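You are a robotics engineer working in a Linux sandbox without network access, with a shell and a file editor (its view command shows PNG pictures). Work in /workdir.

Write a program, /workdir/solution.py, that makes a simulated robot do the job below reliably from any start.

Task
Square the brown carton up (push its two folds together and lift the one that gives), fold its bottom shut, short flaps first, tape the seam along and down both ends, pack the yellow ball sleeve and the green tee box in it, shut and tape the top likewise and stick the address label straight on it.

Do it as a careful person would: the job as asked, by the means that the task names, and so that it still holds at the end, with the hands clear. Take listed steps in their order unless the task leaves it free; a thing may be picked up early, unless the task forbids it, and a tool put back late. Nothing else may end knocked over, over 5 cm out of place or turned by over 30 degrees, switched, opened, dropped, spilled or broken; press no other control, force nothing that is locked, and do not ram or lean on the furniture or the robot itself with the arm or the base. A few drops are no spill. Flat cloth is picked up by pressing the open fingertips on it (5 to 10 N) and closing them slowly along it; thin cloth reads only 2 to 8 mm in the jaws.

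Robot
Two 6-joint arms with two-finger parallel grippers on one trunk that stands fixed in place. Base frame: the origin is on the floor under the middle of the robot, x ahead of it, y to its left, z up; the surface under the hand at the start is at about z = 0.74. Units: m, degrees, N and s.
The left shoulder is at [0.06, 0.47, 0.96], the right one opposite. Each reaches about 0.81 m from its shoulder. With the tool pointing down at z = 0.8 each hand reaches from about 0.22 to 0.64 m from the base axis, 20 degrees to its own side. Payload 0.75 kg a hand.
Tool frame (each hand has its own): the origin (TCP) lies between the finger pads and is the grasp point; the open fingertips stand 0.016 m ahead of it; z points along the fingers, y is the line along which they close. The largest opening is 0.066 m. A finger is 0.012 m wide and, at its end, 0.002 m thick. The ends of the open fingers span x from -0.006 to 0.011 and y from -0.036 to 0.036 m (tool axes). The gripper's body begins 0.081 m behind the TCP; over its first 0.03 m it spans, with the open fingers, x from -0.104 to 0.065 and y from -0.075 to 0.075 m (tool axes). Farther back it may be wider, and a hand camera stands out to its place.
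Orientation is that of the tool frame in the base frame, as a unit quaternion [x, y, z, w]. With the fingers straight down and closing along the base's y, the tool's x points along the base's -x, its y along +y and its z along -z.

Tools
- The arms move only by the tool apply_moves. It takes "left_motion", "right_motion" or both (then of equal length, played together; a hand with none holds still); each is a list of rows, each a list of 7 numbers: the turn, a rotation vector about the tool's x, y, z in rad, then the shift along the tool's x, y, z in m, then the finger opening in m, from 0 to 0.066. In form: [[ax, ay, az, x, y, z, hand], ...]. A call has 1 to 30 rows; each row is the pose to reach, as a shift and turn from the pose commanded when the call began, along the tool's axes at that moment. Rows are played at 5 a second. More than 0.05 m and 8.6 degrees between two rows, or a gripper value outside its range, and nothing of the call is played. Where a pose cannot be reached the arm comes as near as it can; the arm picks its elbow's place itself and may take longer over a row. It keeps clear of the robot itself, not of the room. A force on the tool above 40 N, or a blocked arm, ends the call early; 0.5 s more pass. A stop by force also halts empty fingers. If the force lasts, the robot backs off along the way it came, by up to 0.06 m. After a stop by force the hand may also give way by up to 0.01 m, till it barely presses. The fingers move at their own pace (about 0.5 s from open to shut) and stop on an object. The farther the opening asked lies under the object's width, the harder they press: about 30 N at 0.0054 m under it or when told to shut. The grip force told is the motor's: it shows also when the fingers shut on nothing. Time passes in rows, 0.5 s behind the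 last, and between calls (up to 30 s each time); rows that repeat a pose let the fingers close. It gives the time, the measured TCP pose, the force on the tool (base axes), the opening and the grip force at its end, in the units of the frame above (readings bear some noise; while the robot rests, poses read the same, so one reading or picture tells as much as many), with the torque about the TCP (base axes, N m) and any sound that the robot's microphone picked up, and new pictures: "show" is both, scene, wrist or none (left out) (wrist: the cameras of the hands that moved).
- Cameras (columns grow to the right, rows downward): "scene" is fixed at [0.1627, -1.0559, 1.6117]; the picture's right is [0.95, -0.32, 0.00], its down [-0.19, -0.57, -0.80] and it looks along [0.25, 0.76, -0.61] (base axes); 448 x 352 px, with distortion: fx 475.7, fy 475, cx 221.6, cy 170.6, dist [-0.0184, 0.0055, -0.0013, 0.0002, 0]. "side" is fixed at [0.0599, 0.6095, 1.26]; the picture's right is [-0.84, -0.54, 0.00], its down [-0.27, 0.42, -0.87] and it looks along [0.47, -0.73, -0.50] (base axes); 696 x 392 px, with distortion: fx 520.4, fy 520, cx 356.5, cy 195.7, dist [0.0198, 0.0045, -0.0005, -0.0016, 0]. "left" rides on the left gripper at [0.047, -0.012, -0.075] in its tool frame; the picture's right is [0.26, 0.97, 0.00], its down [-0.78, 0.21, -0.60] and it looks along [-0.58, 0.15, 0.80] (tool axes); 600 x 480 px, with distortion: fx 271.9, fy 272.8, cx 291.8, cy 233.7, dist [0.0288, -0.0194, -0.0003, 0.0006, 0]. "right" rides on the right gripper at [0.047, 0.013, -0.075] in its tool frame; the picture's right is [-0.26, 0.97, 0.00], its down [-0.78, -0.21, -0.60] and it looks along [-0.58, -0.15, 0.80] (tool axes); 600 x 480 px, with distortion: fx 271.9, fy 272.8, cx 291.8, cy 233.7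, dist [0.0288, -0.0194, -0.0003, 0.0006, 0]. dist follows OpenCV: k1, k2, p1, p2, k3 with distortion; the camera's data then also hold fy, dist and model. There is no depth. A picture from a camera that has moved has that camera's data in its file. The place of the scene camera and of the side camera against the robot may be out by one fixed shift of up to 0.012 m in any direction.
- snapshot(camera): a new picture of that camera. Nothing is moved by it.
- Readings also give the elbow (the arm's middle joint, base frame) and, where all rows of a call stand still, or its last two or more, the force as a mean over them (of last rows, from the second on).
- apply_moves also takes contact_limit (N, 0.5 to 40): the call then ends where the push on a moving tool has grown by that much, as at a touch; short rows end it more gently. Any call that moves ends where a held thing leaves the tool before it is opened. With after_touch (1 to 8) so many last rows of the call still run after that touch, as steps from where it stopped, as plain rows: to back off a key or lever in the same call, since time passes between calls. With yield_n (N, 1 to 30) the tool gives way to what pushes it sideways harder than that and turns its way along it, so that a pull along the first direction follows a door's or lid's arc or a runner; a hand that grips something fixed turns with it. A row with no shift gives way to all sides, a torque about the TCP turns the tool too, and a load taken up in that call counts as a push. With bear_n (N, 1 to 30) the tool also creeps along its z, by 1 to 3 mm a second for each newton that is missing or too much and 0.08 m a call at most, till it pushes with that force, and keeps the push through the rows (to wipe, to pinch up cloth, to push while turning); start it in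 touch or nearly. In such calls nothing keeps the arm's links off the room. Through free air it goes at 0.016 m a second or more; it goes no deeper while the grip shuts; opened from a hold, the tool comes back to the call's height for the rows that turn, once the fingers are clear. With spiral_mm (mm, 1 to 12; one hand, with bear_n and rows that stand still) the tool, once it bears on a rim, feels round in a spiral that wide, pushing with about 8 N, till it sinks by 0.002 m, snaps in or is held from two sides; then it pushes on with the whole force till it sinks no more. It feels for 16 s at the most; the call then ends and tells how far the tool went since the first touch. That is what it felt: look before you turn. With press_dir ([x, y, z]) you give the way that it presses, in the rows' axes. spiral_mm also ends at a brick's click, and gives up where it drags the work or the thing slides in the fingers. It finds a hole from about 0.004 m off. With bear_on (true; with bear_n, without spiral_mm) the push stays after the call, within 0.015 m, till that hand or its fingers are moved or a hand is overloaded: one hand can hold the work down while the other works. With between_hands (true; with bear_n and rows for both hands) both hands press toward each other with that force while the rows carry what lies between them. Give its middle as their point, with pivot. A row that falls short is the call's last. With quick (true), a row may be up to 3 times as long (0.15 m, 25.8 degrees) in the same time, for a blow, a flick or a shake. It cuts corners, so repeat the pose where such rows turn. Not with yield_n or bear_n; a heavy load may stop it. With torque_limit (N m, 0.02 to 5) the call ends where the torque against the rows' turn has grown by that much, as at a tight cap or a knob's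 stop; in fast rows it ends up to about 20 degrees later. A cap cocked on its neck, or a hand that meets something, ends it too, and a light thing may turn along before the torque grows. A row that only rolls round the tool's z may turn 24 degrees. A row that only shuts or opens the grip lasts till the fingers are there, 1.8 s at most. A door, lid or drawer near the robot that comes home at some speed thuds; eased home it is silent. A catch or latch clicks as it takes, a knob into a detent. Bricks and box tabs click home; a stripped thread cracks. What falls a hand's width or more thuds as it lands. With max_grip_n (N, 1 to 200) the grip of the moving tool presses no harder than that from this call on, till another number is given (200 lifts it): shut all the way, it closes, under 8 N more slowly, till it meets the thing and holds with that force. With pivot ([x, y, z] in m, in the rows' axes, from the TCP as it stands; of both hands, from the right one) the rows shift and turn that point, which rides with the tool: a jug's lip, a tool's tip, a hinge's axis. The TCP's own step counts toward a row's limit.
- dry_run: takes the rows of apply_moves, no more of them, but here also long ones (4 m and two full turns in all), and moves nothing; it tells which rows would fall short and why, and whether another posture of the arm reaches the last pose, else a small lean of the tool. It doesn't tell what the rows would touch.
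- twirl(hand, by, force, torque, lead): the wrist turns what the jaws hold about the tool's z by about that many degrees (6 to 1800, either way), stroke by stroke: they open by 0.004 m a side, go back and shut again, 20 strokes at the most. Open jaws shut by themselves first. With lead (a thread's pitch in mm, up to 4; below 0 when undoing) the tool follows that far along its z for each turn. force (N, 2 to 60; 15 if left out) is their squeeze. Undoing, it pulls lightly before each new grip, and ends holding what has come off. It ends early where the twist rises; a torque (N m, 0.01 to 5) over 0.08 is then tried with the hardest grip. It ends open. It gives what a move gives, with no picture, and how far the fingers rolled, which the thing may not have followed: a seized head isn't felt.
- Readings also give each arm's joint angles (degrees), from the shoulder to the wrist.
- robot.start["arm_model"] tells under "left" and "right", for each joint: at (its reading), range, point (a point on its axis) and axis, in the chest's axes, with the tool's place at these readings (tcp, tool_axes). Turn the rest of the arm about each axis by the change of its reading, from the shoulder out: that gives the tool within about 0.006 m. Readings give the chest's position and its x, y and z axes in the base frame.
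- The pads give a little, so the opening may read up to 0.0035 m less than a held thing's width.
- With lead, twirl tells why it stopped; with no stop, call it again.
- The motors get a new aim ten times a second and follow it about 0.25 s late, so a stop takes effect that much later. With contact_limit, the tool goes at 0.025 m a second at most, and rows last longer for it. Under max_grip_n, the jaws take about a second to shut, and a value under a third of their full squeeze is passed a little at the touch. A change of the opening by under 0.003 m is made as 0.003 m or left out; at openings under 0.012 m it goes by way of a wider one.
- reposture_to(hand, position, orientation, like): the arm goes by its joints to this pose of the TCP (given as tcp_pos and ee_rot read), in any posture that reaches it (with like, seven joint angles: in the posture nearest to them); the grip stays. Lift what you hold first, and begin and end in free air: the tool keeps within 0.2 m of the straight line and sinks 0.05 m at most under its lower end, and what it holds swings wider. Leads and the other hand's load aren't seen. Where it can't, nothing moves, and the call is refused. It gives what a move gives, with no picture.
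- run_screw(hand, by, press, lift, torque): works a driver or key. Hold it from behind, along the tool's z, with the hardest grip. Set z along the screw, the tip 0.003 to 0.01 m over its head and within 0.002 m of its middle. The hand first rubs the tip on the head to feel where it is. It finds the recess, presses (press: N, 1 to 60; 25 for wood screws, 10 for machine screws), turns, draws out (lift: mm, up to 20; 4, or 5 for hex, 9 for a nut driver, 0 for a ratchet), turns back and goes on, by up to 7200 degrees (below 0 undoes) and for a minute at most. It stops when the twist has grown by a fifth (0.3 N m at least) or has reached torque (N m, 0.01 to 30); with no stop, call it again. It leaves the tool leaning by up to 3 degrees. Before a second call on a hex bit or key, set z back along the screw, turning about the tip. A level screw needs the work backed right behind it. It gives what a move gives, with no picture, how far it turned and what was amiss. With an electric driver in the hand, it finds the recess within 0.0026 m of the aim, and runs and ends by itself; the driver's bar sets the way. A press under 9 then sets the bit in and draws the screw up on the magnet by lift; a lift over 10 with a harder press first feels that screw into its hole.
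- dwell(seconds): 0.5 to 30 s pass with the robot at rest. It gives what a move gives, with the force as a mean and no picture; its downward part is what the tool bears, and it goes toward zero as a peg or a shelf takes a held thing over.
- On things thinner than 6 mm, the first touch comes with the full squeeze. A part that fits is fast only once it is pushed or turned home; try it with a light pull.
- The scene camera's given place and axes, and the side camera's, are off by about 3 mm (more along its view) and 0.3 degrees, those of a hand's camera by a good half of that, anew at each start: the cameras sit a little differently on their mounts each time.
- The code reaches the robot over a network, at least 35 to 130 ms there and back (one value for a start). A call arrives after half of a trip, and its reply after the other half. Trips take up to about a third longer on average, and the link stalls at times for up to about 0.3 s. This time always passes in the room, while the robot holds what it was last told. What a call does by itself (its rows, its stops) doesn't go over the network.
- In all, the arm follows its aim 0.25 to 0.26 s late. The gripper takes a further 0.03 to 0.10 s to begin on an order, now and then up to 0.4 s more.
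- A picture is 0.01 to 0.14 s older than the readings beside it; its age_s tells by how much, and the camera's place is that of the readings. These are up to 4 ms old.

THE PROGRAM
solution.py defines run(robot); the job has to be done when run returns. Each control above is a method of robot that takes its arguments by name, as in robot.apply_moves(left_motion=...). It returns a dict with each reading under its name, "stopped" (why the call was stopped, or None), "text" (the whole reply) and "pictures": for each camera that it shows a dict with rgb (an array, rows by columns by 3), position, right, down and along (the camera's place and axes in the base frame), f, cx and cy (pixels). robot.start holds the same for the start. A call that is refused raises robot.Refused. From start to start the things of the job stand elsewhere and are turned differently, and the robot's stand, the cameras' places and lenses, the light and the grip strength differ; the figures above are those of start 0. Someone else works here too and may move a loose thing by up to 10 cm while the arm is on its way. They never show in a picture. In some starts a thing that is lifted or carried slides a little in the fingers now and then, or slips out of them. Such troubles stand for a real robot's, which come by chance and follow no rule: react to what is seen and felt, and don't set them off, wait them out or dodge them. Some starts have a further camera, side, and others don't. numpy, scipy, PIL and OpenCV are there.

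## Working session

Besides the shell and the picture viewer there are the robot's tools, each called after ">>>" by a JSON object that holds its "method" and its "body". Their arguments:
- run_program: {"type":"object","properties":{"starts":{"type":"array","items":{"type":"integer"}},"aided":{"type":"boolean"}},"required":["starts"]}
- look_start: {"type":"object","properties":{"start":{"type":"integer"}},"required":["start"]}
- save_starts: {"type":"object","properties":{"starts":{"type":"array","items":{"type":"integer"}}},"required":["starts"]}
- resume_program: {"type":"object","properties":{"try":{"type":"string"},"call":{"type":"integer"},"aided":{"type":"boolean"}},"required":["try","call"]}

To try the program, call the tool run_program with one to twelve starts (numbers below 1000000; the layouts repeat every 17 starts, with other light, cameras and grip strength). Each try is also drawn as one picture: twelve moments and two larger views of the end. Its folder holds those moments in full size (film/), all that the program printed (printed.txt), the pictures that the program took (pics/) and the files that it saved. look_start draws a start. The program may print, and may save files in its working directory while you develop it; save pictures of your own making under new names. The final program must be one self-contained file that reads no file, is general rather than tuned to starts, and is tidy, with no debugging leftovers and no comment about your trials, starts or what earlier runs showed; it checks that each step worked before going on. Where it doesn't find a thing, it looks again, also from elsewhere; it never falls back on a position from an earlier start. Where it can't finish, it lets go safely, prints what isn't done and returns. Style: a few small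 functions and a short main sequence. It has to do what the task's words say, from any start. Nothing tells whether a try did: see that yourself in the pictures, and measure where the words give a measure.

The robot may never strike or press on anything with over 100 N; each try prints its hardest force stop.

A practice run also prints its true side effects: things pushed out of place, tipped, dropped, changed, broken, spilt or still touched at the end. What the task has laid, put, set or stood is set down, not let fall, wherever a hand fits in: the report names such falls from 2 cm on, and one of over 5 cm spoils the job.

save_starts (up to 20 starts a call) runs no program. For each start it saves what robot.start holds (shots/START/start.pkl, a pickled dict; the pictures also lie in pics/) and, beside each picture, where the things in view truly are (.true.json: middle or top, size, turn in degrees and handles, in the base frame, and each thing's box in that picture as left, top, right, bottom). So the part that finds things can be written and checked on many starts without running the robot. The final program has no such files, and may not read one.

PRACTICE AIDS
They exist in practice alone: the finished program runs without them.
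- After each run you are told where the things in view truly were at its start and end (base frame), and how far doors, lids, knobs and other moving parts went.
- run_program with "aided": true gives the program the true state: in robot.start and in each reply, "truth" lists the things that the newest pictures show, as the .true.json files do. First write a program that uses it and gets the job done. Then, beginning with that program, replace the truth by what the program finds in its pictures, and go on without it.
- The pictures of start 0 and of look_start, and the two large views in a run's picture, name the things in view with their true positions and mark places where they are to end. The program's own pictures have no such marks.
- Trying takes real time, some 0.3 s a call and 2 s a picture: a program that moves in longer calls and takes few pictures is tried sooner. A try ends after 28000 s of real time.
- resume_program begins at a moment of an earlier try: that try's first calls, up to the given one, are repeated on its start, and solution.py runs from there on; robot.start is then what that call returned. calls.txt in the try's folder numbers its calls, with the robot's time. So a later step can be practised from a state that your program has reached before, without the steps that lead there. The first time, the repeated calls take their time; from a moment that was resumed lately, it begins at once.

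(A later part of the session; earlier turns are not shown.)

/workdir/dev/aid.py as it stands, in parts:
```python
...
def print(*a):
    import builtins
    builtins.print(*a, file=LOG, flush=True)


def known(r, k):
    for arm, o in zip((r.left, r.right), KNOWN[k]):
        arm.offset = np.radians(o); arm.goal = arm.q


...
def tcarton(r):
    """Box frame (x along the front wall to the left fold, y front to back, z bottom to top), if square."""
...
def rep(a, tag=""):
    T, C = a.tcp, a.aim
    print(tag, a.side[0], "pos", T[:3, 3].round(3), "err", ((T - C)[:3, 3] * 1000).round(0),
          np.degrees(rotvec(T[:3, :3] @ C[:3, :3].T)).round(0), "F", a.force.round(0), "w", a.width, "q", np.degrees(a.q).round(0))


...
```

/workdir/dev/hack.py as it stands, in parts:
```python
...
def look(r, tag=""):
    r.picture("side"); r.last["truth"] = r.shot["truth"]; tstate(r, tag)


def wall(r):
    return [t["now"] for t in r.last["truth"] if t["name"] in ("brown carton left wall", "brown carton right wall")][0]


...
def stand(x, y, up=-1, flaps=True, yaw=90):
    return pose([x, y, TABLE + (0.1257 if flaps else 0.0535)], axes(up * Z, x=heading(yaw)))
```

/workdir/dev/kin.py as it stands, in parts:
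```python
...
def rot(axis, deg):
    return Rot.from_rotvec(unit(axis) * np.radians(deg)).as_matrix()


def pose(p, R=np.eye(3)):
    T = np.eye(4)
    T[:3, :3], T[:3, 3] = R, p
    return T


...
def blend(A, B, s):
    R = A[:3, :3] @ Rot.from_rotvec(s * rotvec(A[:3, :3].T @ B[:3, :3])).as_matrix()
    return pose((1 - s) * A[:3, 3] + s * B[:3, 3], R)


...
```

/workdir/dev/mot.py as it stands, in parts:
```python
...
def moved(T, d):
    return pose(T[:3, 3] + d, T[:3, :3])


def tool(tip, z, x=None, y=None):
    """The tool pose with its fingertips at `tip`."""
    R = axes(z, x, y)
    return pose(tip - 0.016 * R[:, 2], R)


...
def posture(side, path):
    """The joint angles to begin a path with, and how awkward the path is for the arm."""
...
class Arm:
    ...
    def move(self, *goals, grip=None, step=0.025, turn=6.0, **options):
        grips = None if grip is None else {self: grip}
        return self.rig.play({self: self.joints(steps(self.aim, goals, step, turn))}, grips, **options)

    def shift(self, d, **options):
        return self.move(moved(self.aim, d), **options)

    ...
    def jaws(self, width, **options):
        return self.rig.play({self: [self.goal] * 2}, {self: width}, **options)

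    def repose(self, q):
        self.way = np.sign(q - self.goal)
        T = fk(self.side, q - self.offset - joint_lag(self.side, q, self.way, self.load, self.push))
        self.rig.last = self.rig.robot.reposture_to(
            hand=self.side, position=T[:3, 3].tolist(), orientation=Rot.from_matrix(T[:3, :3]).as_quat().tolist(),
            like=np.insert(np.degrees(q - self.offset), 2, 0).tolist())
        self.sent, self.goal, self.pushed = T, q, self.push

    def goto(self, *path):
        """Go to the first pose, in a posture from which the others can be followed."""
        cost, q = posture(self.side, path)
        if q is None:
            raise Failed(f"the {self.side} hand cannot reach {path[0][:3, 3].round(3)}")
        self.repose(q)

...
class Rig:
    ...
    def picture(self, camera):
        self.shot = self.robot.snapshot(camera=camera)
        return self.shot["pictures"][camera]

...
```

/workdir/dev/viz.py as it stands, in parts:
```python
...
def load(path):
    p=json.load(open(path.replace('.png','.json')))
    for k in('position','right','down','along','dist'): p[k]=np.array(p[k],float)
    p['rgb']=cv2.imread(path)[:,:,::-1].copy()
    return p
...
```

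```bash
cd /workdir && cat dev/aid.py dev/hack.py dev/e3.py; cat last.sh dev/build.sh
```

```text
LOG = open("log.txt", "w")
np.set_printoptions(suppress=True, linewidth=200)
KNOWN = {13: ([0.78, 0.81, -0.69, -0.96, -2.52, 4.66], [-0.61, 0.43, -0.93, 1.72, 1.03, -1.19])}


def print(*a):
    import builtins
    builtins.print(*a, file=LOG, flush=True)


def known(r, k):
    for arm, o in zip((r.left, r.right), KNOWN[k]):
        arm.offset = np.radians(o); arm.goal = arm.q


def truth(r, name):
    for src in (getattr(r, "shot", {}), r.last, r.robot.start):
        for t in src.get("truth", []):
            if t["name"] == name:
                return t


def tcarton(r):
    """Box frame (x along the front wall to the left fold, y front to back, z bottom to top), if square."""
    d = {t["name"][13:]: t for t in r.last["truth"] if t["name"].startswith("brown carton")}
    H = -unit(next(d[n + " wall"]["axis"] for n in ("right", "back", "left") if n + " wall" in d))
    L = unit(next(k * np.array(d[n + " flap"]["axis"]) for n, k in (("front bottom", 1), ("front top", -1), ("back bottom", -1), ("back top", 1)) if n + " flap" in d))
    R = axes(H, x=L)
    return pose(np.array(d["inside"]["top"]) + 0.0445 * R[:, 2], R)


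def tstate(r, tag=""):
    d = {t["name"]: t for t in r.last.get("truth", [])}
    a = lambda n: "%4s" % (round(d["brown carton " + n]["now"], 1 if "wall" in n else None) if "brown carton " + n in d else "-")
    c = d.get("brown carton", {})
    print(tag, "t=%.0f" % r.last["time"], "walls", a("right wall"), a("left wall"),
          "| bot LRFB", *[a(w + " bottom flap") for w in ("left", "right", "front", "back")],
          "| top", *[a(w + " top flap") for w in ("left", "right", "front", "back")], c.get("centre"), c.get("yaw"), c.get("tilt"))


def rep(a, tag=""):
    T, C = a.tcp, a.aim
    print(tag, a.side[0], "pos", T[:3, 3].round(3), "err", ((T - C)[:3, 3] * 1000).round(0),
          np.degrees(rotvec(T[:3, :3] @ C[:3, :3].T)).round(0), "F", a.force.round(0), "w", a.width, "q", np.degrees(a.q).round(0))


DATA = []
_play = Rig.play


def _logged(self, paths, grips=None, **o):
    why = _play(self, paths, grips, **o)
    if not why and "bear_n" not in o:
        for a in paths:
            DATA.append(dict(side=a.side, qc=ik(a.side, a.sent, a.q), q=a.q - a.offset, F=a.force, M=np.array(a.reading("ft_torque")), way=a.way, load=a.load))
        import pickle; pickle.dump(DATA, open("data.pkl", "wb"))
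    return why


Rig.play = _logged


def park(r, name, to):
    a = r.left
    r.picture('scene'); t = truth(r, name)
    d = heading(t["yaw"])
    c = np.array(t["centre"])
    if d @ (c - SHOULDER[a.side]) < 0: d = -d
    for k in (0, 10, 20, 30):
        T = pose([c[0], c[1], 0.762], axes(tilt(c * [1, 1, 0] - SHOULDER[a.side] * [1, 1, 0], k), x=-d))
        T = pose([c[0], c[1], 0.762], axes(tilt(d, k), x=-d))
        q = ik(a.side, moved(T, 0.1 * Z), a.q)
        if q is not None and q[2] > 0.5: break
    a.goto(moved(T, 0.1 * Z)); a.move(T, grip=OPEN); rep(a)
    a.jaws(0, max_grip_n=15); rep(a); a.shift(0.1 * Z)
    T2 = pose([to[0], to[1], T[2, 3] + 0.002], T[:3, :3])
    a.move(moved(T2, 0.1 * Z)); a.move(T2); a.jaws(OPEN, max_grip_n=200); a.shift(0.12 * Z)


def drag(r, d):
    a = r.right
    B = tcarton(r)
    T = tool(at(B, [-0.075, -0.065, 0]), -Z, x=-X)
    a.goto(moved(T, 0.1 * Z)); a.move(moved(T, 0.01 * Z)); a.move(moved(T, -0.002 * Z), step=0.005); rep(a, "press")
    a.shift(d, step=0.01, bear_n=10); print(r.last["text"].splitlines()[-2:]); rep(a, "dragged"); a.shift(0.1 * Z); tstate(r)


def look(r, tag=""):
    r.picture("side"); r.last["truth"] = r.shot["truth"]; tstate(r, tag)


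def wall(r):
    return [t["now"] for t in r.last["truth"] if t["name"] in ("brown carton left wall", "brown carton right wall")][0]


def stop_left(r, B):
    L, H = B[:3, 0], B[:3, 2]
    return tool(at(B, [0.105, -0.075, 0]) + 0.001 * L - 0.003 * Z, tilt(-L, 45), H)


def fold_at(B, th):
    t = np.radians(th)
    return at(B, [-0.105 - 0.15 * np.cos(t), -0.075 + 0.15 * np.sin(t), 0])


def open_up(r):
    le, ri = r.left, r.right
    look(r); B = tcarton(r)
    L = B[:3, 0]
    TL = stop_left(r, B)
    TR = lambda th: tool(fold_at(B, th) - 0.005 * L + 0.001 * Z, tilt(L, 38), -L)
    le.goto(moved(TL, 0.12 * Z)); ri.goto(moved(TR(0), 0.12 * Z)); le.jaws(0)
    r.both((moved(TL, 0.02 * Z + 0.012 * L), moved(TR(0), 0.02 * Z - 0.012 * L)))
    r.both((moved(TL, 0.012 * L), moved(TR(0), -0.012 * L)), step=0.005)
    r.both((TL, TR(0)), step=0.005)
    le.push, ri.push = -22 * L, 22 * L
    r.play({le: [le.goal] * 5, ri: [ri.goal] * 5}); tstate(r); rep(le); rep(ri)
    ri.move(*[TR(th) for th in (3, 6, 10, 20)], step=0.005); tstate(r, 20); rep(ri)
    for th, f in ((40, 12), (60, 10), (75, 10), (88, 6)):
        d = unit(at(B, [0.105, -0.075, 0]) - fold_at(B, th) - 0.05 * Z)
        le.push, ri.push = -f * L * (d @ L), f * d
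        r.both((TL, TR(th)), step=0.01); tstate(r, th)
    rep(le); rep(ri)
    B = tcarton(r); L, H = B[:3, 0], B[:3, 2]
    le.push, ri.push = np.zeros(3), 2 * L - 11 * Z
    r.play({le: [le.goal] * 3, ri: [ri.goal] * 3}); tstate(r, "held"); rep(ri)
    le.shift(0.02 * L + 0.01 * Z, step=0.005)
    top = tool(fold_at(B, wall(r)) + 0.16 * L + 0.003 * Z, tilt(-L, 35), L)
    le.shift(0.03 * L + 0.1 * Z); le.goto(moved(top, 0.06 * Z + 0.03 * L)); le.jaws(OPEN); le.move(moved(top, 0.012 * Z))
    le.push = -10 * Z; le.move(moved(top, 0.003 * Z), step=0.003); tstate(r, "left on top"); rep(le)
    ri.push = np.zeros(3); ri.shift(0.015 * Z, step=0.005); tstate(r, "right off")


def bend(r, top, hold, first=False):
    le, ri = r.left, r.right
    B = tcarton(r); th0 = wall(r)
    L, H = B[:3, 0], B[:3, 2]
    TR = lambda th: tool(fold_at(B, th) + 0.04 * L + 0.005 * Z, tilt(L, 20), -L)
    ri.move(moved(TR(th0), 0.012 * Z))
    ri.push = -10 * Z; ri.move(TR(th0), step=0.003); tstate(r, "right on top"); rep(ri)
    if first:
        le.push = np.zeros(3); le.shift(0.02 * Z, step=0.005); le.shift(0.15 * L + 0.06 * Z); tstate(r, "left off")
    for th in list(range(int(th0) + 10, top, 10)) + [top]:
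        ri.push = 1 * L - (10 if th < 105 else 6 if th < 115 else 3) * Z
        ri.move(TR(th), step=0.01); tstate(r, th)
    rep(ri); r.picture("side")
    if hold: robot_wait(r, hold)
    ri.push = np.zeros(3)
    ri.move(*[TR(th) for th in range(top, 79, -5)], step=0.01); tstate(r, "back")
    ri.shift(0.03 * Z); look(r, "released")


def robot_wait(r, s):
    r.last = r.robot.dwell(seconds=s)


def flip(r, B, goal, th=90.0):
    """Take the carton at B by its end walls and set it down at goal."""
    le, ri = r.arms
    u = unit(B[2, :3] + goal[2, :3])
    flip_x = 1.0 if B[1, 0] > 0 else -1.0
    g = np.radians(30)
    G = [tool(s * 0.1110 * X, -s * X * np.cos(g) - u * np.sin(g), -u) for s in (flip_x, -flip_x)]
    hold = lambda T, out=0.0: [T @ moved(Gk, s * out * X) for Gk, s in zip(G, (flip_x, -flip_x))]
    sh = moved(B, -0.075 / np.tan(np.radians(th)) * B[:3, 0])
    high = [pose(np.r_[T[:2, 3], 0.93], T[:3, :3]) for T in (sh, goal)]
    path = [moved(sh, 0.08 * Z), sh] + high + [goal]
    for k, arm in enumerate(r.arms):
        arm.goto(hold(path[0], 0.04)[k], *[hold(T)[k] for T in steps(path[0], path[1:], 0.1, 15)]); arm.jaws(OPEN)
    r.both(hold(sh, 0.04)); r.both(hold(sh, 0.003), step=0.01)
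    d = flip_x * B[:3, 0]
    le.push, ri.push = -9 * d, 9 * d
    r.both(hold(sh, 0.001), hold(sh, 0.0), hold(sh, 0.0)); rep(le); rep(ri); tstate(r, "gripped")
    for T in steps(sh, [high[0]], 0.03):
        r.both(hold(T), step=0.015); tstate(r, "lift"); rep(le); rep(ri); r.picture("side")
    for T in steps(high[0], [high[1]], 0.05, 15):
        r.both(hold(T)); tstate(r, "turn"); rep(le); rep(ri)
    pass; tstate(r, "turned"); rep(le); rep(ri); r.picture("side")
    r.both(hold(moved(goal, 0.002 * Z)), step=0.01); tstate(r, "down")
    le.push = ri.push = np.zeros(3)
    r.both(hold(moved(goal, 0.002 * Z), 0.03), step=0.005); r.both(hold(moved(goal, 0.15 * Z), 0.06)); look(r, "let go")


def stand(x, y, up=-1, flaps=True, yaw=90):
    return pose([x, y, TABLE + (0.1257 if flaps else 0.0535)], axes(up * Z, x=heading(yaw)))

def run(robot):
    r = Rig(robot); known(r, 13)
    le, ri = r.arms
    look(r); ri.repose(ri.goal); ri.shift(0.08 * Z - 0.1 * Y); look(r)
    flip(r, tcarton(r), stand(0.45, -0.07), wall(r))
#!/bin/bash
# usage: last.sh [pattern] [cols] [scale]  -> prints log of the newest run, montage of pics in v/a.png
cd /workdir; d=$(ls -d runs/* | sort | tail -1); echo $d
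cut -c1-220 $d/log.txt 2>/dev/null | tail -${N:-70}; tail -8 $d/printed.txt | cut -c1-200
f=$(ls $d/pics/*.png | grep -v /000_ | grep -E "${1:-.}"); [ -n "$f" ] && python3 mont.py v/a.png ${2:-3} ${3:-0.8} $f
#!/bin/bash
cd /workdir/dev; cat kin.py vis.py mot.py aid.py "$@" > ../solution.py; python3 -m py_compile ../solution.py
```

```bash
cd /workdir && cat dev/vis.py && ls runs && ls v && ls shots/13 shots/13/pics && cat runs/024_start13/log.txt | cut -c1-200
```

```text
class View:
    """A picture with its camera; `pivot` is the point that a hand camera's pose error turns about."""

    def __init__(self, pic, tcp=None, width=OPEN):
        self.rgb = np.asarray(pic["rgb"])
        self.T = pose(pic["position"], axes(pic["along"], x=pic["right"]))
        self.f = np.array([pic["f"], pic.get("fy", pic["f"])])
        self.c = np.array([pic["cx"], pic["cy"]])
        self.dist = np.array(pic.get("dist", np.zeros(5)), float)
        self.tcp = tcp
        self.free = np.ones(self.rgb.shape[:2], np.uint8)
        if tcp is not None:
            for sign in (1, -1):
                uv = self.project(at(tcp, finger_hull(sign, width)))
                cv2.fillConvexPoly(self.free, cv2.convexHull(uv.astype(np.int32)), 0)
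            self.free = cv2.erode(self.free, np.ones((13, 13), np.uint8))
        im = cv2.GaussianBlur(self.rgb.astype(np.float32), (0, 0), 0.9) + 6
        self.log = np.log(im)
        self.warm = self.log[..., 0] - self.log[..., 2]
        self.light = np.log(im.mean(-1))

    def camera(self, err=None):
        if err is None:
            return self.T
        p = (self.T if self.tcp is None else self.tcp)[:3, 3]
        R = Rot.from_rotvec(err[:3]).as_matrix()
        return pose(p - R @ p + err[3:], R) @ self.T

    def project(self, P, T=None):
        d = at(inv(self.T if T is None else T), P)
        z = np.maximum(d[..., 2], 0.004)
        x, y = d[..., 0] / z, d[..., 1] / z
        r2 = np.minimum(x * x + y * y, 2.2)
        k1, k2, p1, p2, _ = self.dist
        g = 1 + k1 * r2 + k2 * r2 * r2
        u, v = x * g + 2 * p1 * x * y + p2 * (r2 + 2 * x * x), y * g + p1 * (r2 + 2 * y * y) + 2 * p2 * x * y
        return np.stack([u, v], -1) * self.f + self.c

    def rays(self, uv, T=None):
        K = np.array([[self.f[0], 0, self.c[0]], [0, self.f[1], self.c[1]], [0, 0, 1]])
        n = cv2.undistortPoints(np.asarray(uv, float).reshape(-1, 1, 2), K, self.dist)[:, 0]
        return np.column_stack([n, np.ones(len(n))]) @ (self.T if T is None else T)[:3, :3].T

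    def on_plane(self, uv, z):
        d = self.rays(uv)
        return self.T[:3, 3] + d * ((z - self.T[2, 3]) / np.minimum(d[:, 2], -1e-3))[:, None]


def finger_hull(sign, width):
    section = [(0.016, -0.006, 0.009, 0.003), (-0.05, -0.028, 0.028, 0.026), (-0.07, -0.028, 0.028, 0.026)]
    return np.array([[x, sign * (width / 2 + y), z] for z, x0, x1, t in section for x in (x0, x1) for y in (0, t)])


def sample(image, uv, border=0):
    uv = np.asarray(uv, np.float32)
    flat = uv.reshape(-1, uv.shape[-2] if uv.ndim > 2 else 1, 2)
    out = cv2.remap(image, flat[..., 0], flat[..., 1], cv2.INTER_LINEAR, borderValue=border)
    return out.reshape(uv.shape[:-1] + image.shape[2:])


def first_hit(boxes, origin, dirs):
    """How far along each ray the nearest of the boxes (pose, half sizes) lies; inf where there is none."""
    best = np.full(len(dirs), np.inf)
    for T, half in boxes:
        o, d = at(inv(T), origin), dirs @ T[:3, :3]
        d = np.where(np.abs(d) < 1e-9, 1e-9, d)
        a, b = (-np.asarray(half) - o) / d, (np.asarray(half) - o) / d
        near, far = np.minimum(a, b).max(1), np.maximum(a, b).min(1)
        best = np.where((near < far) & (near > 0), np.minimum(best, near), best)
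    return best


def edge_points(boxes, spacing):
    owner, local, along = [], [], []
    for i, (_, half) in enumerate(boxes):
        for k in range(3):
            n = int(2 * half[k] / spacing)
            for a, b in ((1, 1), (1, -1), (-1, 1), (-1, -1)) if n > 1 else ():
                p = np.zeros((n, 3))
                p[:, k], p[:, (k + 1) % 3], p[:, (k + 2) % 3] = (2 * np.arange(n) + 1) / n - 1, a, b
                local.append(p)
                along.append(np.tile(np.eye(3)[k], (n, 1)))
                owner += [i] * n
    return np.array(owner), np.vstack(local), np.vstack(along)


def place(boxes, owner, local):
    Ts, halves = np.array([b[0] for b in boxes])[owner], np.array([b[1] for b in boxes])[owner]
    return np.einsum("nij,nj->ni", Ts[:, :3, :3], local * halves) + Ts[:, :3, 3]


def outline(view, cam, boxes, spacing, hide=()):
    """Sample points on the outline of the boxes in a picture, with their outward normals."""
    owner, local, along = edge_points(boxes, spacing)
    P = place(boxes, owner, local)
    uv = view.project(P, cam)
    t = view.project(place(boxes, owner, local + 0.01 * along), cam) - uv
    n = np.column_stack([t[:, 1], -t[:, 0]]) / (np.linalg.norm(t, axis=1)[:, None] + 1e-9)
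    ok = (sample(view.free, uv) > 0) & (at(inv(cam), P)[:, 2] > 0.02)
    if not ok.any():
        return owner[ok], local[ok], uv[ok], n[ok]
    owner, local, uv, n, P = owner[ok], local[ok], uv[ok], n[ok], P[ok]
    plus, minus = (np.isfinite(first_hit(boxes, cam[:3, 3], view.rays(uv + k * n, cam))) for k in (0.4, -0.4))
    n = np.where(plus[:, None], -n, n)
    ok = (plus != minus) & ~np.isfinite(first_hit(boxes, cam[:3, 3], view.rays(uv + 4 * n, cam)))
    ok &= first_hit(hide, cam[:3, 3], P - cam[:3, 3]) > 1
    return owner[ok], local[ok], uv[ok], n[ok]


def seek_edges(view, image, uv, n, reach, least):
    """Along each normal, where the image falls most clearly; gives the offsets and which of them count."""
    steps = np.arange(-reach - 2, reach + 2.1)
    line = uv[:, None] + steps[None, :, None] * n[:, None]
    side = np.column_stack([n[:, 1], -n[:, 0]])[:, None]
    v = sum(sample(image, line + k * side) for k in (-1.5, 0, 1.5)) / 3
    seen = sample(view.free, line) > 0
    g = (v[:, :-2] - v[:, 2:]) * (seen[:, :-2] & seen[:, 2:])
    k = 1 + np.argmax((np.minimum(g, 3 * least) + 0.3 * g)[:, 1:-1] * np.exp(-0.5 * (steps[2:-2] / reach) ** 2), 1)
    rows = np.arange(len(k))
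    for _ in range(2):
        k = np.clip(k + (g[rows, k + 1] > g[rows, k]) - (g[rows, k - 1] > g[rows, k]) * 1, 1, g.shape[1] - 2)
    a, b, c = g[rows, k - 1], g[rows, k], g[rows, k + 1]
    return steps[k + 1] + np.clip(0.5 * (c - a) / np.maximum(2 * b - a - c, 1e-6), -0.5, 0.5), b > least


def fit(model, x0, spread, views, feature, errs=None, reaches=(24, 16, 10, 6, 4, 3, 3), spacing=0.006, least=0.04, hide=()):
    """Fit model(x), a list of boxes, to its outline in the views; each view's own pose error is fitted along."""
    m = len(x0)
    errs = errs or [np.r_[[0.05] * 3, [0.004] * 3] if v.tcp is not None else np.r_[[0.004] * 3, [0.006] * 3] for v in views]
    start, spread = np.r_[x0, np.zeros(6 * len(views))], np.r_[spread, np.concatenate(errs)]
    x = start.copy()
    for reach in reaches:
        found, total = [], 0
        for i, v in enumerate(views):
            owner, local, uv, n = outline(v, v.camera(x[m + 6 * i:m + 6 * i + 6]), model(x[:m]), spacing, hide)
            total += len(uv)
            if len(uv):
                d, ok = seek_edges(v, feature(v), uv, n, reach, least)
                found.append((i, owner[ok], local[ok], (uv + d[:, None] * n)[ok], n[ok]))

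        def misses(x):
            boxes = model(x[:m])
            return np.concatenate([np.zeros(0)] + [
                ((views[i].project(place(boxes, o, l), views[i].camera(x[m + 6 * i:m + 6 * i + 6])) - uv) * n).sum(1)
                for i, o, l, uv, n in found if len(o)])

        for _ in range(3):
            e = misses(x)
            J = np.column_stack([(misses(x + 1e-2 * spread * u) - e) / 1e-2 for u in np.eye(len(x))])
            w = 0.25 / (1 + (e / max(0.8, reach / 4)) ** 2) ** 2
            H = J.T @ (w[:, None] * J) + np.eye(len(x))
            x = x - spread * np.linalg.solve(H, J.T @ (w * e) + (x - start) / spread)
    good = int((np.abs(misses(x)) < 1.5).sum())
    return x[:m], x[m:].reshape(-1, 6), good, total
002_start5
003_start5
004_start1
005_start5
006_start8
007_start12
008_start10
009_start10
010_start12
010_start13
011_start13
012_start13
013_start13
014_start13
015_start13
016_start13
017_start13
018_start13
019_start13
020_start13
021_start13
022_start13
023_start13
024_start13
a.png
b.png
c.png
shots/13:
pics
start.pkl

shots/13/pics:
000_left.json
000_left.png
000_left.true.json
000_right.json
000_right.png
000_right.true.json
000_scene.json
000_scene.png
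000_scene.true.json
000_side.json
000_side.png
000_side.true.json
 t=202 walls 80.3 80.3 | bot LRFB    0    0    1    0 | top    1    0    0    0 [0.409, -0.118, 0.742] -92.0 0
 t=205 walls 80.3 80.3 | bot LRFB    0    0    -    0 | top    1    0    0    0 [0.409, -0.118, 0.742] -92.0 0
 l pos [ 0.401 -0.011  0.825] err [-6. -5.  2.] [-0. -0. -0.] F [-3.  8.  2.] w 0.0661 q [ 47.  42. 104. -35. -39. -29.]
 r pos [ 0.396 -0.253  0.823] err [-1.  2. -0.] [ 0. -0.  0.] F [-1. -6.  1.] w 0.0661 q [ 10.  31. 138. -60. -63. -39.]
gripped t=217 walls 82.1 82.1 | bot LRFB    0    0    1    0 | top    1    0    0    0 [0.417, -0.123, 0.747] -87.0 3
lift t=218 walls 64.5 64.5 | bot LRFB    0    0    1    0 | top    1    0    0    0 [0.42, -0.118, 0.773] -85.0 17
 l pos [ 0.391 -0.02   0.856] err [-16. -14.   4.] [-1. -0. -2.] F [ 3. -2. -2.] w 0.0661 q [ 49.  38. 104. -39. -37. -25.]
 r pos [ 0.392 -0.245  0.853] err [-5. 10.  1.] [ 0. -0.  1.] F [ 3. -2. -4.] w 0.0661 q [ 11.  24. 139. -62. -61. -33.]
lift t=219 walls 65.2 65.2 | bot LRFB    0    0    1    0 | top    1    0    0    0 [0.423, -0.113, 0.773] -83.0 17
 l pos [ 0.39  -0.02   0.882] err [-17. -14.   2.] [-0. -0. -3.] F [ 3. -2. -2.] w 0.0661 q [ 49.  34. 105. -43. -34. -21.]
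 r pos [ 0.391 -0.244  0.881] err [-6. 11.  2.] [ 0. -0.  2.] F [ 3. -0. -4.] w 0.0661 q [ 11.  18. 139. -66. -58. -27.]
lift t=220 walls 65.4 65.4 | bot LRFB    0    0    1    0 | top    1    0    0    0 [0.421, -0.112, 0.774] -84.0 18
 l pos [ 0.391 -0.02   0.911] err [-17. -15.   3.] [-1. -0. -3.] F [ 4. -2. -3.] w 0.0661 q [ 49.  30. 105. -46. -32. -17.]
 r pos [ 0.39  -0.244  0.908] err [-7. 11.  0.] [1. 0. 2.] F [ 2. -1. -4.] w 0.0661 q [ 11.  12. 139. -69. -56. -20.]
lift t=221 walls 77.7 77.7 | bot LRFB    0    0    0    0 | top    1    0    0    0 [0.408, -0.09, 0.742] -93.0 0
 l pos [ 0.388 -0.022  0.938] err [-19. -16.   3.] [-0. -0. -3.] F [ 1.  0. -3.] w 0.0661 q [ 49.  26. 104. -52. -29.  -9.]
 r pos [ 0.39  -0.242  0.936] err [-8. 13.  1.] [ 1. -0.  2.] F [ 0. -1. -4.] w 0.0661 q [ 12.   6. 139. -73. -54. -14.]
turn t=222 walls 77.7 77.7 | bot LRFB    0    0    0    0 | top    1    0    0    0 [0.408, -0.09, 0.742] -93.0 0
 l pos [ 0.394 -0.013  0.94 ] err [-20. -16.   4.] [-1. -0. -3.] F [-1.  1. -2.] w 0.0661 q [ 46.  26. 101. -74. -30.  21.]
 r pos [ 0.398 -0.234  0.938] err [-8. 12.  1.] [ 0. -0.  2.] F [-4. -1.  0.] w 0.0661 q [ 12.   7. 132. -85. -52.   9.]
turn t=223 walls 77.7 77.7 | bot LRFB    0    0    0    0 | top    1    0    0    0 [0.408, -0.09, 0.742] -93.0 0
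 l pos [ 0.401 -0.005  0.941] err [-20. -17.   4.] [-0. -0. -3.] F [-4.  3.  1.] w 0.0661 q [ 43.  27.  97. -91. -35.  47.]
 r pos [ 0.405 -0.224  0.94 ] err [-9. 14.  2.] [ 0. -0.  2.] F [-4. -1. -0.] w 0.0661 q [ 13.  10. 125. -96. -54.  31.]
turn t=224 walls 77.7 77.7 | bot LRFB    0    0    0    0 | top    1    0    0    0 [0.408, -0.09, 0.742] -93.0 0
 l pos [0.409 0.003 0.941] err [-19. -17.   4.] [-0. -0. -3.] F [-3.  4.  0.] w 0.0661 q [  40.   29.   92. -101.  -43.   67.]
 r pos [ 0.414 -0.215  0.941] err [-8. 15.  2.] [ 0. -0.  2.] F [-4.  0.  0.] w 0.0661 q [  13.   14.  118. -104.  -59.   50.]
turn t=226 walls 77.7 77.7 | bot LRFB    0    0    0    0 | top    1    0    0    0 [0.408, -0.09, 0.742] -93.0 0
 l pos [0.416 0.012 0.941] err [-19. -17.   4.] [-0. -0. -2.] F [-4.  3. -1.] w 0.0661 q [  37.   32.   87. -105.  -52.   81.]
 r pos [ 0.422 -0.206  0.941] err [-9. 14.  2.] [ 0. -0.  2.] F [-3. -0. -0.] w 0.0661 q [  14.   18.  110. -110.  -66.   66.]
turn t=227 walls 77.7 77.7 | bot LRFB    0    0    0    0 | top    1    0    0    0 [0.408, -0.09, 0.742] -93.0 0
 l pos [0.423 0.02  0.94 ] err [-19. -18.   3.] [-0. -0. -2.] F [-4.  3.  1.] w 0.0661 q [  34.   36.   81. -108.  -61.   94.]
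 r pos [ 0.43  -0.197  0.941] err [-9. 15.  2.] [ 0. -0.  2.] F [-4. -1.  0.] w 0.0661 q [  14.   24.  102. -113.  -73.   80.]
turn t=228 walls 77.7 77.7 | bot LRFB    0    0    0    0 | top    1    0    0    0 [0.408, -0.09, 0.742] -93.0 0
 l pos [0.431 0.027 0.939] err [-18. -19.   3.] [-0.  0. -2.] F [-5.  4.  0.] w 0.0661 q [  32.   40.   75. -108.  -69.  107.]
 r pos [ 0.438 -0.187  0.939] err [-10.  16.   2.] [ 0. -0.  2.] F [-5. -2.  1.] w 0.0661 q [  14.   30.   94. -113.  -80.   93.]
turn t=229 walls 77.7 77.7 | bot LRFB    0    0    0    0 | top    1    0    0    0 [0.408, -0.09, 0.742] -93.0 0
 l pos [0.438 0.035 0.94 ] err [-18. -19.   4.] [-1.  0. -2.] F [-6.  3.  1.] w 0.0661 q [  30.   45.   70. -106.  -77.  118.]
 r pos [ 0.445 -0.176  0.938] err [-11.  18.   2.] [0. 0. 2.] F [-4. -1.  0.] w 0.0661 q [  15.   36.   86. -112.  -87.  106.]
turned t=229 walls 77.7 77.7 | bot LRFB    0    0    0    0 | top    1    0    0    0 [0.408, -0.09, 0.742] -93.0 0
 l pos [0.438 0.035 0.94 ] err [-18. -19.   4.] [-1.  0. -2.] F [-6.  3.  1.] w 0.0661 q [  30.   45.   70. -106.  -77.  118.]
 r pos [ 0.445 -0.176  0.938] err [-11.  18.   2.] [0. 0. 2.] F [-4. -1.  0.] w 0.0661 q [  15.   36.   86. -112.  -87.  106.]
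down t=231 walls 77.7 77.7 | bot LRFB    0    0    0    0 | top    1    0    5   12 [0.408, -0.09, 0.746] -93.0 5
let go t=235 walls 61.6 61.6 | bot LRFB    0    0    -    0 | top    1   -1    1    2 [0.393, -0.055, 0.742] -91.0 0
```

View /workdir/runs/024_start13/film.png

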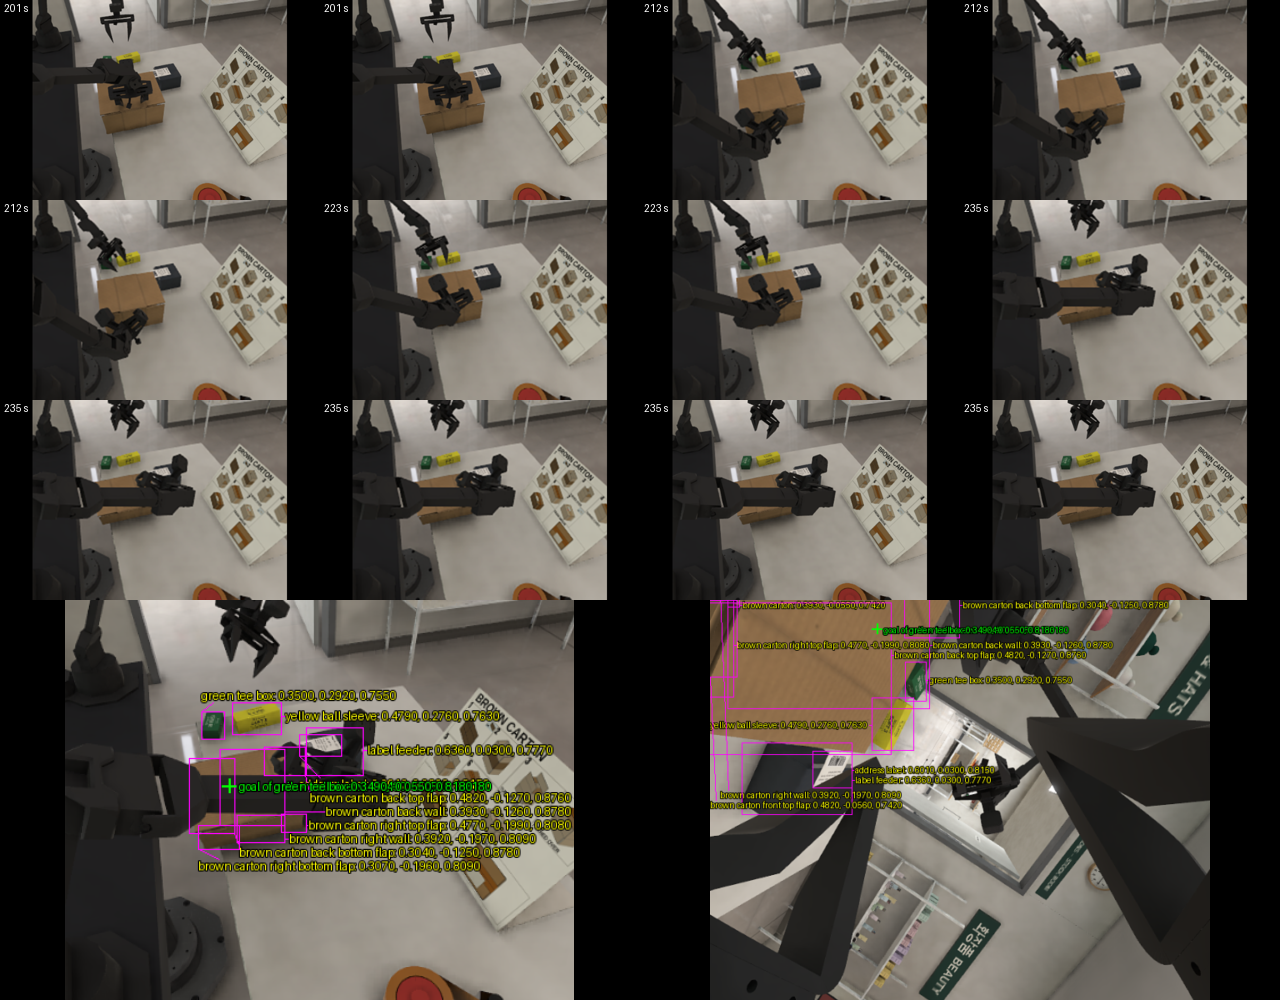

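```bash
cd /workdir && python3 - <<'E'
import json
d=json.load(open('shots/13/pics/000_scene.true.json'))
print(type(d), d.keys() if isinstance(d,dict) else len(d))
L=d if isinstance(d,list) else d.get('things',d)
for t in L: print(json.dumps(t)[:330])
E
cat runs/022_start13/calls.txt | tail -5 | cut -c1-200; ls runs/022_start13; cat runs/022_start13/log.txt | cut -c1-200
```

```text
<class 'dict'> dict_keys(['time_s', 'things'])
{"name": "brown carton", "centre": [0.48, -0.225, 0.742], "size": [0.21, 0.101, 0.004], "yaw": -90.0, "tilt": 0, "foot_top_z": [0.74, 0.743]}
{"name": "yellow ball sleeve", "centre": [0.494, 0.112, 0.763], "size": [0.135, 0.046, 0.046], "yaw": -171.0, "tilt": 0, "foot_top_z": [0.74, 0.786], "box": [174, 129, 204, 146]}
{"name": "brown carton inside", "top": [0.435, -0.225, 0.818], "size": [0.198, 0.138], "yaw": -90.0}
{"name": "green tee box", "centre": [0.455, -0.009, 0.755], "size": [0.095, 0.05, 0.03], "yaw": 73.0, "tilt": 0, "foot_top_z": [0.74, 0.77], "box": [171, 147, 191, 177]}
{"name": "address label", "centre": [0.601, 0.03, 0.815], "size": [0.06, 0.095, 0.0], "yaw": -90.0, "tilt": 0, "foot_top_z": [0.814, 0.816], "box": [211, 118, 243, 137]}
{"name": "brown carton back bottom flap", "centre": [0.391, -0.375, 0.751], "handles": [[0.361, -0.409, 0.751]], "moves": "turns", "axis": [0.0, -1.0, 0.0], "pivot": [0.429, -0.375, 0.751], "now": 0.0, "shut_open": [90.0, 0.0], "box": [165, 236, 222, 326]}
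{"name": "brown carton front bottom flap", "centre": [0.391, -0.225, 0.742], "handles": [[0.361, -0.191, 0.742]], "moves": "turns", "axis": [0.0, 1.0, 0.0], "pivot": [0.429, -0.225, 0.742], "now": 0.0, "shut_open": [90.0, 0.0], "box": [154, 201, 196, 265]}
{"name": "brown carton left bottom flap", "centre": [0.395, -0.195, 0.748], "handles": [[0.365, -0.219, 0.749]], "moves": "turns", "axis": [0.0, -1.0, 0.03], "pivot": [0.433, -0.195, 0.748], "now": 0.0, "shut_open": [90.0, 0.0], "box": [155, 193, 196, 243]}
{"name": "brown carton right bottom flap", "centre": [0.395, -0.405, 0.744], "handles": [[0.365, -0.381, 0.744]], "moves": "turns", "axis": [0.0, 1.0, -0.03], "pivot": [0.433, -0.405, 0.744], "now": -0.0, "shut_open": [90.0, 0.0], "box": [187, 315, 222, 326]}
{"name": "brown carton back wall", "centre": [0.48, -0.375, 0.751], "moves": "turns", "axis": [-1.0, 0.0, 0.0], "pivot": [0.48, -0.48, 0.749], "now": 178.0, "shut_open": [90.0, 0.0], "box": [196, 225, 269, 316]}
{"name": "brown carton left wall", "centre": [0.48, -0.195, 0.748], "moves": "turns", "axis": [-1.0, 0.0, 0.0], "pivot": [0.48, -0.27, 0.749], "now": 2.0, "shut_open": [90.0, 0.0], "box": [183, 185, 234, 234]}
{"name": "brown carton right wall", "centre": [0.48, -0.405, 0.744], "moves": "turns", "axis": [-1.0, 0.0, 0.0], "pivot": [0.48, -0.33, 0.743], "now": 2.0, "shut_open": [90.0, 0.0], "box": [223, 303, 267, 317]}
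{"name": "brown carton back top flap", "centre": [0.569, -0.375, 0.751], "handles": [[0.599, -0.375, 0.751]], "moves": "turns", "axis": [0.0, 1.0, 0.0], "pivot": [0.531, -0.375, 0.751], "now": 0.0, "shut_open": [90.0, 0.0], "box": [236, 218, 301, 300]}
{"name": "brown carton left top flap", "centre": [0.565, -0.195, 0.748], "handles": [[0.595, -0.195, 0.748]], "moves": "turns", "axis": [0.0, 1.0, -0.03], "pivot": [0.527, -0.195, 0.748], "now": 0.0, "shut_open": [90.0, 0.0], "box": [217, 179, 262, 225]}
{"name": "brown carton front top flap", "centre": [0.569, -0.225, 0.742], "handles": [[0.599, -0.225, 0.742]], "moves": "turns", "axis": [0.0, -1.0, 0.0], "pivot": [0.531, -0.225, 0.742], "now": 0.0, "shut_open": [90.0, 0.0], "box": [235, 180, 263, 226]}
{"name": "brown carton right top flap", "centre": [0.565, -0.405, 0.744], "handles": [[0.595, -0.405, 0.744]], "moves": "turns", "axis": [0.0, -1.0, 0.03], "pivot": [0.527, -0.405, 0.744], "now": -0.0, "shut_open": [90.0, 0.0], "box": [269, 291, 299, 301]}
101 189.0 s snapshot
102 194.6 s dwell
103 200.6 s apply_moves
104 201.5 s apply_moves
105 201.6 s snapshot
calls.txt
data.pkl
film
film.png
log.txt
pics
printed.txt
solution.py
 t=43 walls  2.0  2.0 | bot LRFB    0    0    0    0 | top    0    0    0    0 [0.41, -0.113, 0.742] -97.0 0
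 t=56 walls  2.0  2.0 | bot LRFB    0    0    0    0 | top    0    0    0    0 [0.409, -0.121, 0.742] -98.0 0
 l pos [ 0.416 -0.006  0.755] err [-8. -9.  3.] [-0. -0. -1.] F [-2. 22.  6.] w 0.0 q [  42.   53.   78. -115.  -40.  -15.]
 r pos [ 0.381 -0.385  0.759] err [ 3. -4.  2.] [ 0. -0. -1.] F [ -5. -22.  11.] w 0.0661 q [  -7.   29.  130.   66.   43. -147.]
20 t=59 walls 21.4 21.4 | bot LRFB    0    0    0    0 | top    0    0    0    0 [0.412, -0.121, 0.742] -97.0 0
 r pos [ 0.379 -0.374  0.81 ] err [ 1. -2.  2.] [ 0.  0. -0.] F [ -1. -19.   2.] w 0.0661 q [  -5.   19.  131.   58.   46. -135.]
40 t=61 walls 41.1 41.1 | bot LRFB    0    0    0    0 | top    0    0    0    0 [0.412, -0.121, 0.742] -97.0 0
60 t=63 walls 63.4 63.4 | bot LRFB    0    0    0    0 | top    0    0    0    0 [0.413, -0.122, 0.742] -97.0 0
75 t=64 walls 79.8 79.8 | bot LRFB    0    0    0    0 | top    0    0    0    0 [0.411, -0.124, 0.742] -98.0 0
88 t=66 walls 92.1 92.1 | bot LRFB    0    0    0    0 | top    0    0    0    0 [0.411, -0.124, 0.742] -97.0 0
 l pos [ 0.419 -0.005  0.754] err [-5. -8.  3.] [-0. -0. -1.] F [-0.  1.  1.] w 0.0 q [  42.   54.   77. -115.  -40.  -15.]
 r pos [ 0.394 -0.234  0.907] err [-1.  3.  1.] [ 0. -0.  1.] F [-4. -3.  4.] w 0.0659 q [ 19.   8. 120.  51.  46. -99.]
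held t=67 walls 92.4 92.4 | bot LRFB    0    0    0    0 | top    0    0    0    0 [0.411, -0.124, 0.742] -97.0 0
 r pos [ 0.394 -0.234  0.907] err [-1.  4.  0.] [ 0. -1.  1.] F [-5. -2.  9.] w 0.0655 q [ 20.   8. 119.  51.  46. -99.]
left on top t=77 walls 92.1 92.1 | bot LRFB    0    0    0    0 | top    0    0    0    0 [0.411, -0.124, 0.742] -97.0 0
 l pos [ 0.42  -0.055  0.912] err [-1. -1.  0.] [-0.  0. -0.] F [ 2. -0. 16.] w 0.0661 q [ 48.  47.  52.  31.  60. -61.]
right off t=79 walls 91.5 91.5 | bot LRFB    0    0    0    0 | top    0    0    0    0 [0.411, -0.124, 0.742] -97.0 0
right on top t=82 walls 91.9 91.9 | bot LRFB    0    0    0    0 | top    0    0    0    0 [0.412, -0.124, 0.742] -97.0 0
 r pos [ 0.401 -0.19   0.915] err [-1.  0.  2.] [0. 0. 0.] F [-4. -3. 16.] w 0.0652 q [ 32.  13. 104.  20.  52. -61.]
left off t=85 walls 92.5 92.5 | bot LRFB    0    0    0    0 | top    0    0    0    0 [0.412, -0.124, 0.742] -97.0 0
101 t=86 walls 102.3 102.3 | bot LRFB    0    0    0    0 | top    0    0    0    0 [0.412, -0.124, 0.742] -97.0 0
111 t=87 walls 112.3 112.3 | bot LRFB    0    0    0    0 | top    0    0    0    0 [0.412, -0.124, 0.742] -97.0 0
121 t=88 walls 122.4 122.4 | bot LRFB    0    0    0    0 | top    0    0    0    0 [0.412, -0.124, 0.742] -97.0 0
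131 t=90 walls 132.3 132.3 | bot LRFB    0    0    0    0 | top    2    0    0    0 [0.411, -0.124, 0.742] -97.0 0
135 t=91 walls 135.0 135.0 | bot LRFB    0    0    0    0 | top    1    0    0    0 [0.413, -0.124, 0.742] -96.0 0
 r pos [ 0.415 -0.089  0.871] err [-1.  1.  2.] [ 0. -0.  0.] F [-5. -5.  5.] w 0.0657 q [ 42.  29.  87.  17.  49. -50.]
back t=96 walls 81.4 81.4 | bot LRFB    0    0    0    0 | top    1    0    0    0 [0.411, -0.126, 0.742] -96.0 0
released t=97 walls 80.8 80.8 | bot LRFB    0    0    0    0 | top    1    0    0    0 [0.411, -0.126, 0.742] -96.0 0
right on top t=99 walls 81.6 81.6 | bot LRFB    0    0    0    0 | top    1    0    0    0 [0.411, -0.126, 0.742] -96.0 0
 r pos [ 0.4   -0.218  0.914] err [-2.  1.  3.] [0. 0. 0.] F [-5. -2. 18.] w 0.0657 q [ 29.  11. 107.  21.  52. -68.]
90 t=100 walls 91.9 91.9 | bot LRFB    0    0    0    0 | top    1    0    0    0 [0.411, -0.126, 0.742] -96.0 0
100 t=101 walls 102.0 102.0 | bot LRFB    0    0    0    0 | top    1    0    0    0 [0.411, -0.126, 0.742] -96.0 0
110 t=102 walls 111.5 111.5 | bot LRFB    0    0    0    0 | top    1    0    0    0 [0.411, -0.126, 0.742] -96.0 0
120 t=104 walls 121.6 121.6 | bot LRFB    0    0    0    0 | top    1    0    0    0 [0.411, -0.126, 0.742] -96.0 0
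130 t=105 walls 131.3 131.3 | bot LRFB    0    0    0    0 | top    1    0    0    0 [0.411, -0.126, 0.742] -96.0 0
135 t=106 walls 135.0 135.0 | bot LRFB    0    0    0    0 | top    1    0    0    0 [0.413, -0.124, 0.742] -96.0 0
 r pos [ 0.415 -0.089  0.871] err [-0.  1.  2.] [ 0.  0. -0.] F [-5. -5.  4.] w 0.0657 q [ 42.  29.  87.  18.  50. -52.]
back t=116 walls 82.3 82.3 | bot LRFB    0    0    0    0 | top    1    0    0    0 [0.412, -0.126, 0.742] -96.0 0
released t=117 walls 81.6 81.6 | bot LRFB    0    0    0    0 | top    1    0    0    0 [0.412, -0.126, 0.742] -96.0 0
right on top t=120 walls 82.7 82.7 | bot LRFB    0    0    0    0 | top    1    0    0    0 [0.412, -0.126, 0.742] -96.0 0
 r pos [ 0.401 -0.217  0.914] err [-1.  2.  3.] [ 0. -0. -0.] F [-2. -2. 17.] w 0.0659 q [ 29.  11. 107.  21.  52. -67.]
91 t=121 walls 93.0 93.0 | bot LRFB    0    0    0    0 | top    1    0    0    0 [0.412, -0.126, 0.742] -96.0 0
101 t=122 walls 102.9 102.9 | bot LRFB    0    0    0    0 | top    1    0    0    0 [0.412, -0.126, 0.742] -96.0 0
111 t=123 walls 112.8 112.8 | bot LRFB    0    0    0    0 | top    1    0    0    0 [0.412, -0.126, 0.742] -96.0 0
121 t=124 walls 122.7 122.6 | bot LRFB    0    0    0    0 | top    1    0    0    0 [0.412, -0.126, 0.742] -96.0 0
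131 t=126 walls 132.2 132.2 | bot LRFB    0    0    0    0 | top    1    0    0    0 [0.412, -0.126, 0.742] -96.0 0
135 t=127 walls 135.0 135.0 | bot LRFB    0    0    0    0 | top    1    0    0    0 [0.414, -0.124, 0.742] -96.0 0
 r pos [ 0.417 -0.089  0.871] err [2. 2. 2.] [ 0. -0. -0.] F [-1. -1.  2.] w 0.0661 q [ 42.  29.  87.  17.  49. -52.]
back t=157 walls 81.6 81.6 | bot LRFB    0    0    0    0 | top    1    0    0    0 [0.41, -0.127, 0.742] -95.0 0
released t=158 walls 81.1 81.1 | bot LRFB    0    0    0    0 | top    1    0    0    0 [0.41, -0.127, 0.742] -95.0 0
20 s t=179 walls 81.1 81.1 | bot LRFB    0    0    0    0 | top    1    0    0    0 [0.41, -0.127, 0.742] -95.0 0
right on top t=181 walls 82.2 82.2 | bot LRFB    0    0    0    0 | top    1    0    0    0 [0.41, -0.127, 0.742] -95.0 0
 r pos [ 0.401 -0.22   0.914] err [-0.  0.  3.] [ 0. -0. -0.] F [-2. -1. 16.] w 0.0657 q [ 28.  11. 107.  21.  52. -68.]
91 t=182 walls 92.8 92.8 | bot LRFB    0    0    0    0 | top    1    0    0    0 [0.41, -0.127, 0.742] -95.0 0
101 t=183 walls 103.3 103.3 | bot LRFB    0    0    0    0 | top    1    0    0    0 [0.41, -0.127, 0.742] -95.0 0
111 t=185 walls 113.1 113.1 | bot LRFB    0    0    0    0 | top    1    0    0    0 [0.41, -0.127, 0.742] -95.0 0
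121 t=186 walls 122.4 122.4 | bot LRFB    0    0    0    0 | top    1    0    0    0 [0.41, -0.127, 0.742] -95.0 0
131 t=187 walls 132.6 132.6 | bot LRFB    0    0    0    0 | top    1    0    0    0 [0.41, -0.127, 0.742] -95.0 0
141 t=188 walls 135.0 135.0 | bot LRFB    0    0    0    0 | top    1    0    0    0 [0.416, -0.112, 0.742] -95.0 0
145 t=189 walls 135.0 135.0 | bot LRFB    0    0    0    0 | top    1    0    0    0 [0.421, -0.102, 0.742] -94.0 0
 r pos [ 0.423 -0.072  0.871] err [ 8.  3. 22.] [ 2. -1. -1.] F [-4. -7. 19.] w 0.0661 q [ 43.  31.  84.  18.  48. -51.]
back t=201 walls 80.3 80.3 | bot LRFB    0    0    0    0 | top    1    0    0    0 [0.409, -0.122, 0.742] -93.0 0
released t=202 walls 80.2 80.2 | bot LRFB    0    0    0    0 | top    1    0    0    0 [0.409, -0.122, 0.742] -93.0 0
```

```bash
cd /workdir
cat > dev/e3.py <<'E'


def stand_up(r, B, th, goal):
    a = r.right
    edge = np.array([-0.15 / np.tan(np.radians(th)), 0.15 * np.sin(np.radians(th)) - 0.0735, -0.1255])
    def hand(T, pitch, depth=0.028, psi=20, k=1):
        z = rot(X, pitch) @ rot(Y, psi) @ Z
        return T @ tool(edge + depth * z, z, y=k * rot(X, pitch) @ Y)
    up = lambda T, h: pose(np.r_[T[:2, 3], h], T[:3, :3])
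    best = None
    for k in (1, -1):
        path = [hand(B, 15, -0.04, k=k), hand(B, 15, k=k), hand(up(blend(B, goal, 0.4), 0.93), 0, k=k), hand(up(goal, 0.91), 0, k=k), hand(goal, 0, k=k)]
        c, q = posture(a.side, path); print(k, c, q is not None and np.degrees(q).round())
        if best is None or c < best[0]: best = c, path
    path = best[1]
    a.goto(moved(path[0], 0.06 * Z), *path); a.jaws(0.04); a.move(path[0]); r.picture("right"); a.move(path[1], step=0.015); rep(a); look(r, "at flap")
    a.jaws(0); rep(a); look(r, "gripped")
    for T in path[2:]:
        a.move(T, step=0.012, turn=4); rep(a); look(r); print(tcarton(r).round(3)[:3])
    a.jaws(0.03); a.shift(0.06 * Z); look(r, "let go"); print(tcarton(r).round(3)[:3])


def run(robot):
    r = Rig(robot); known(r, 13)
    le, ri = r.arms
    look(r); ri.repose(ri.goal); ri.shift(0.08 * Z - 0.1 * Y); look(r)
    stand_up(r, tcarton(r), wall(r), stand(0.44, -0.09))
E
cd dev && ./build.sh hack.py e3.py
```

```text
(no output)
```

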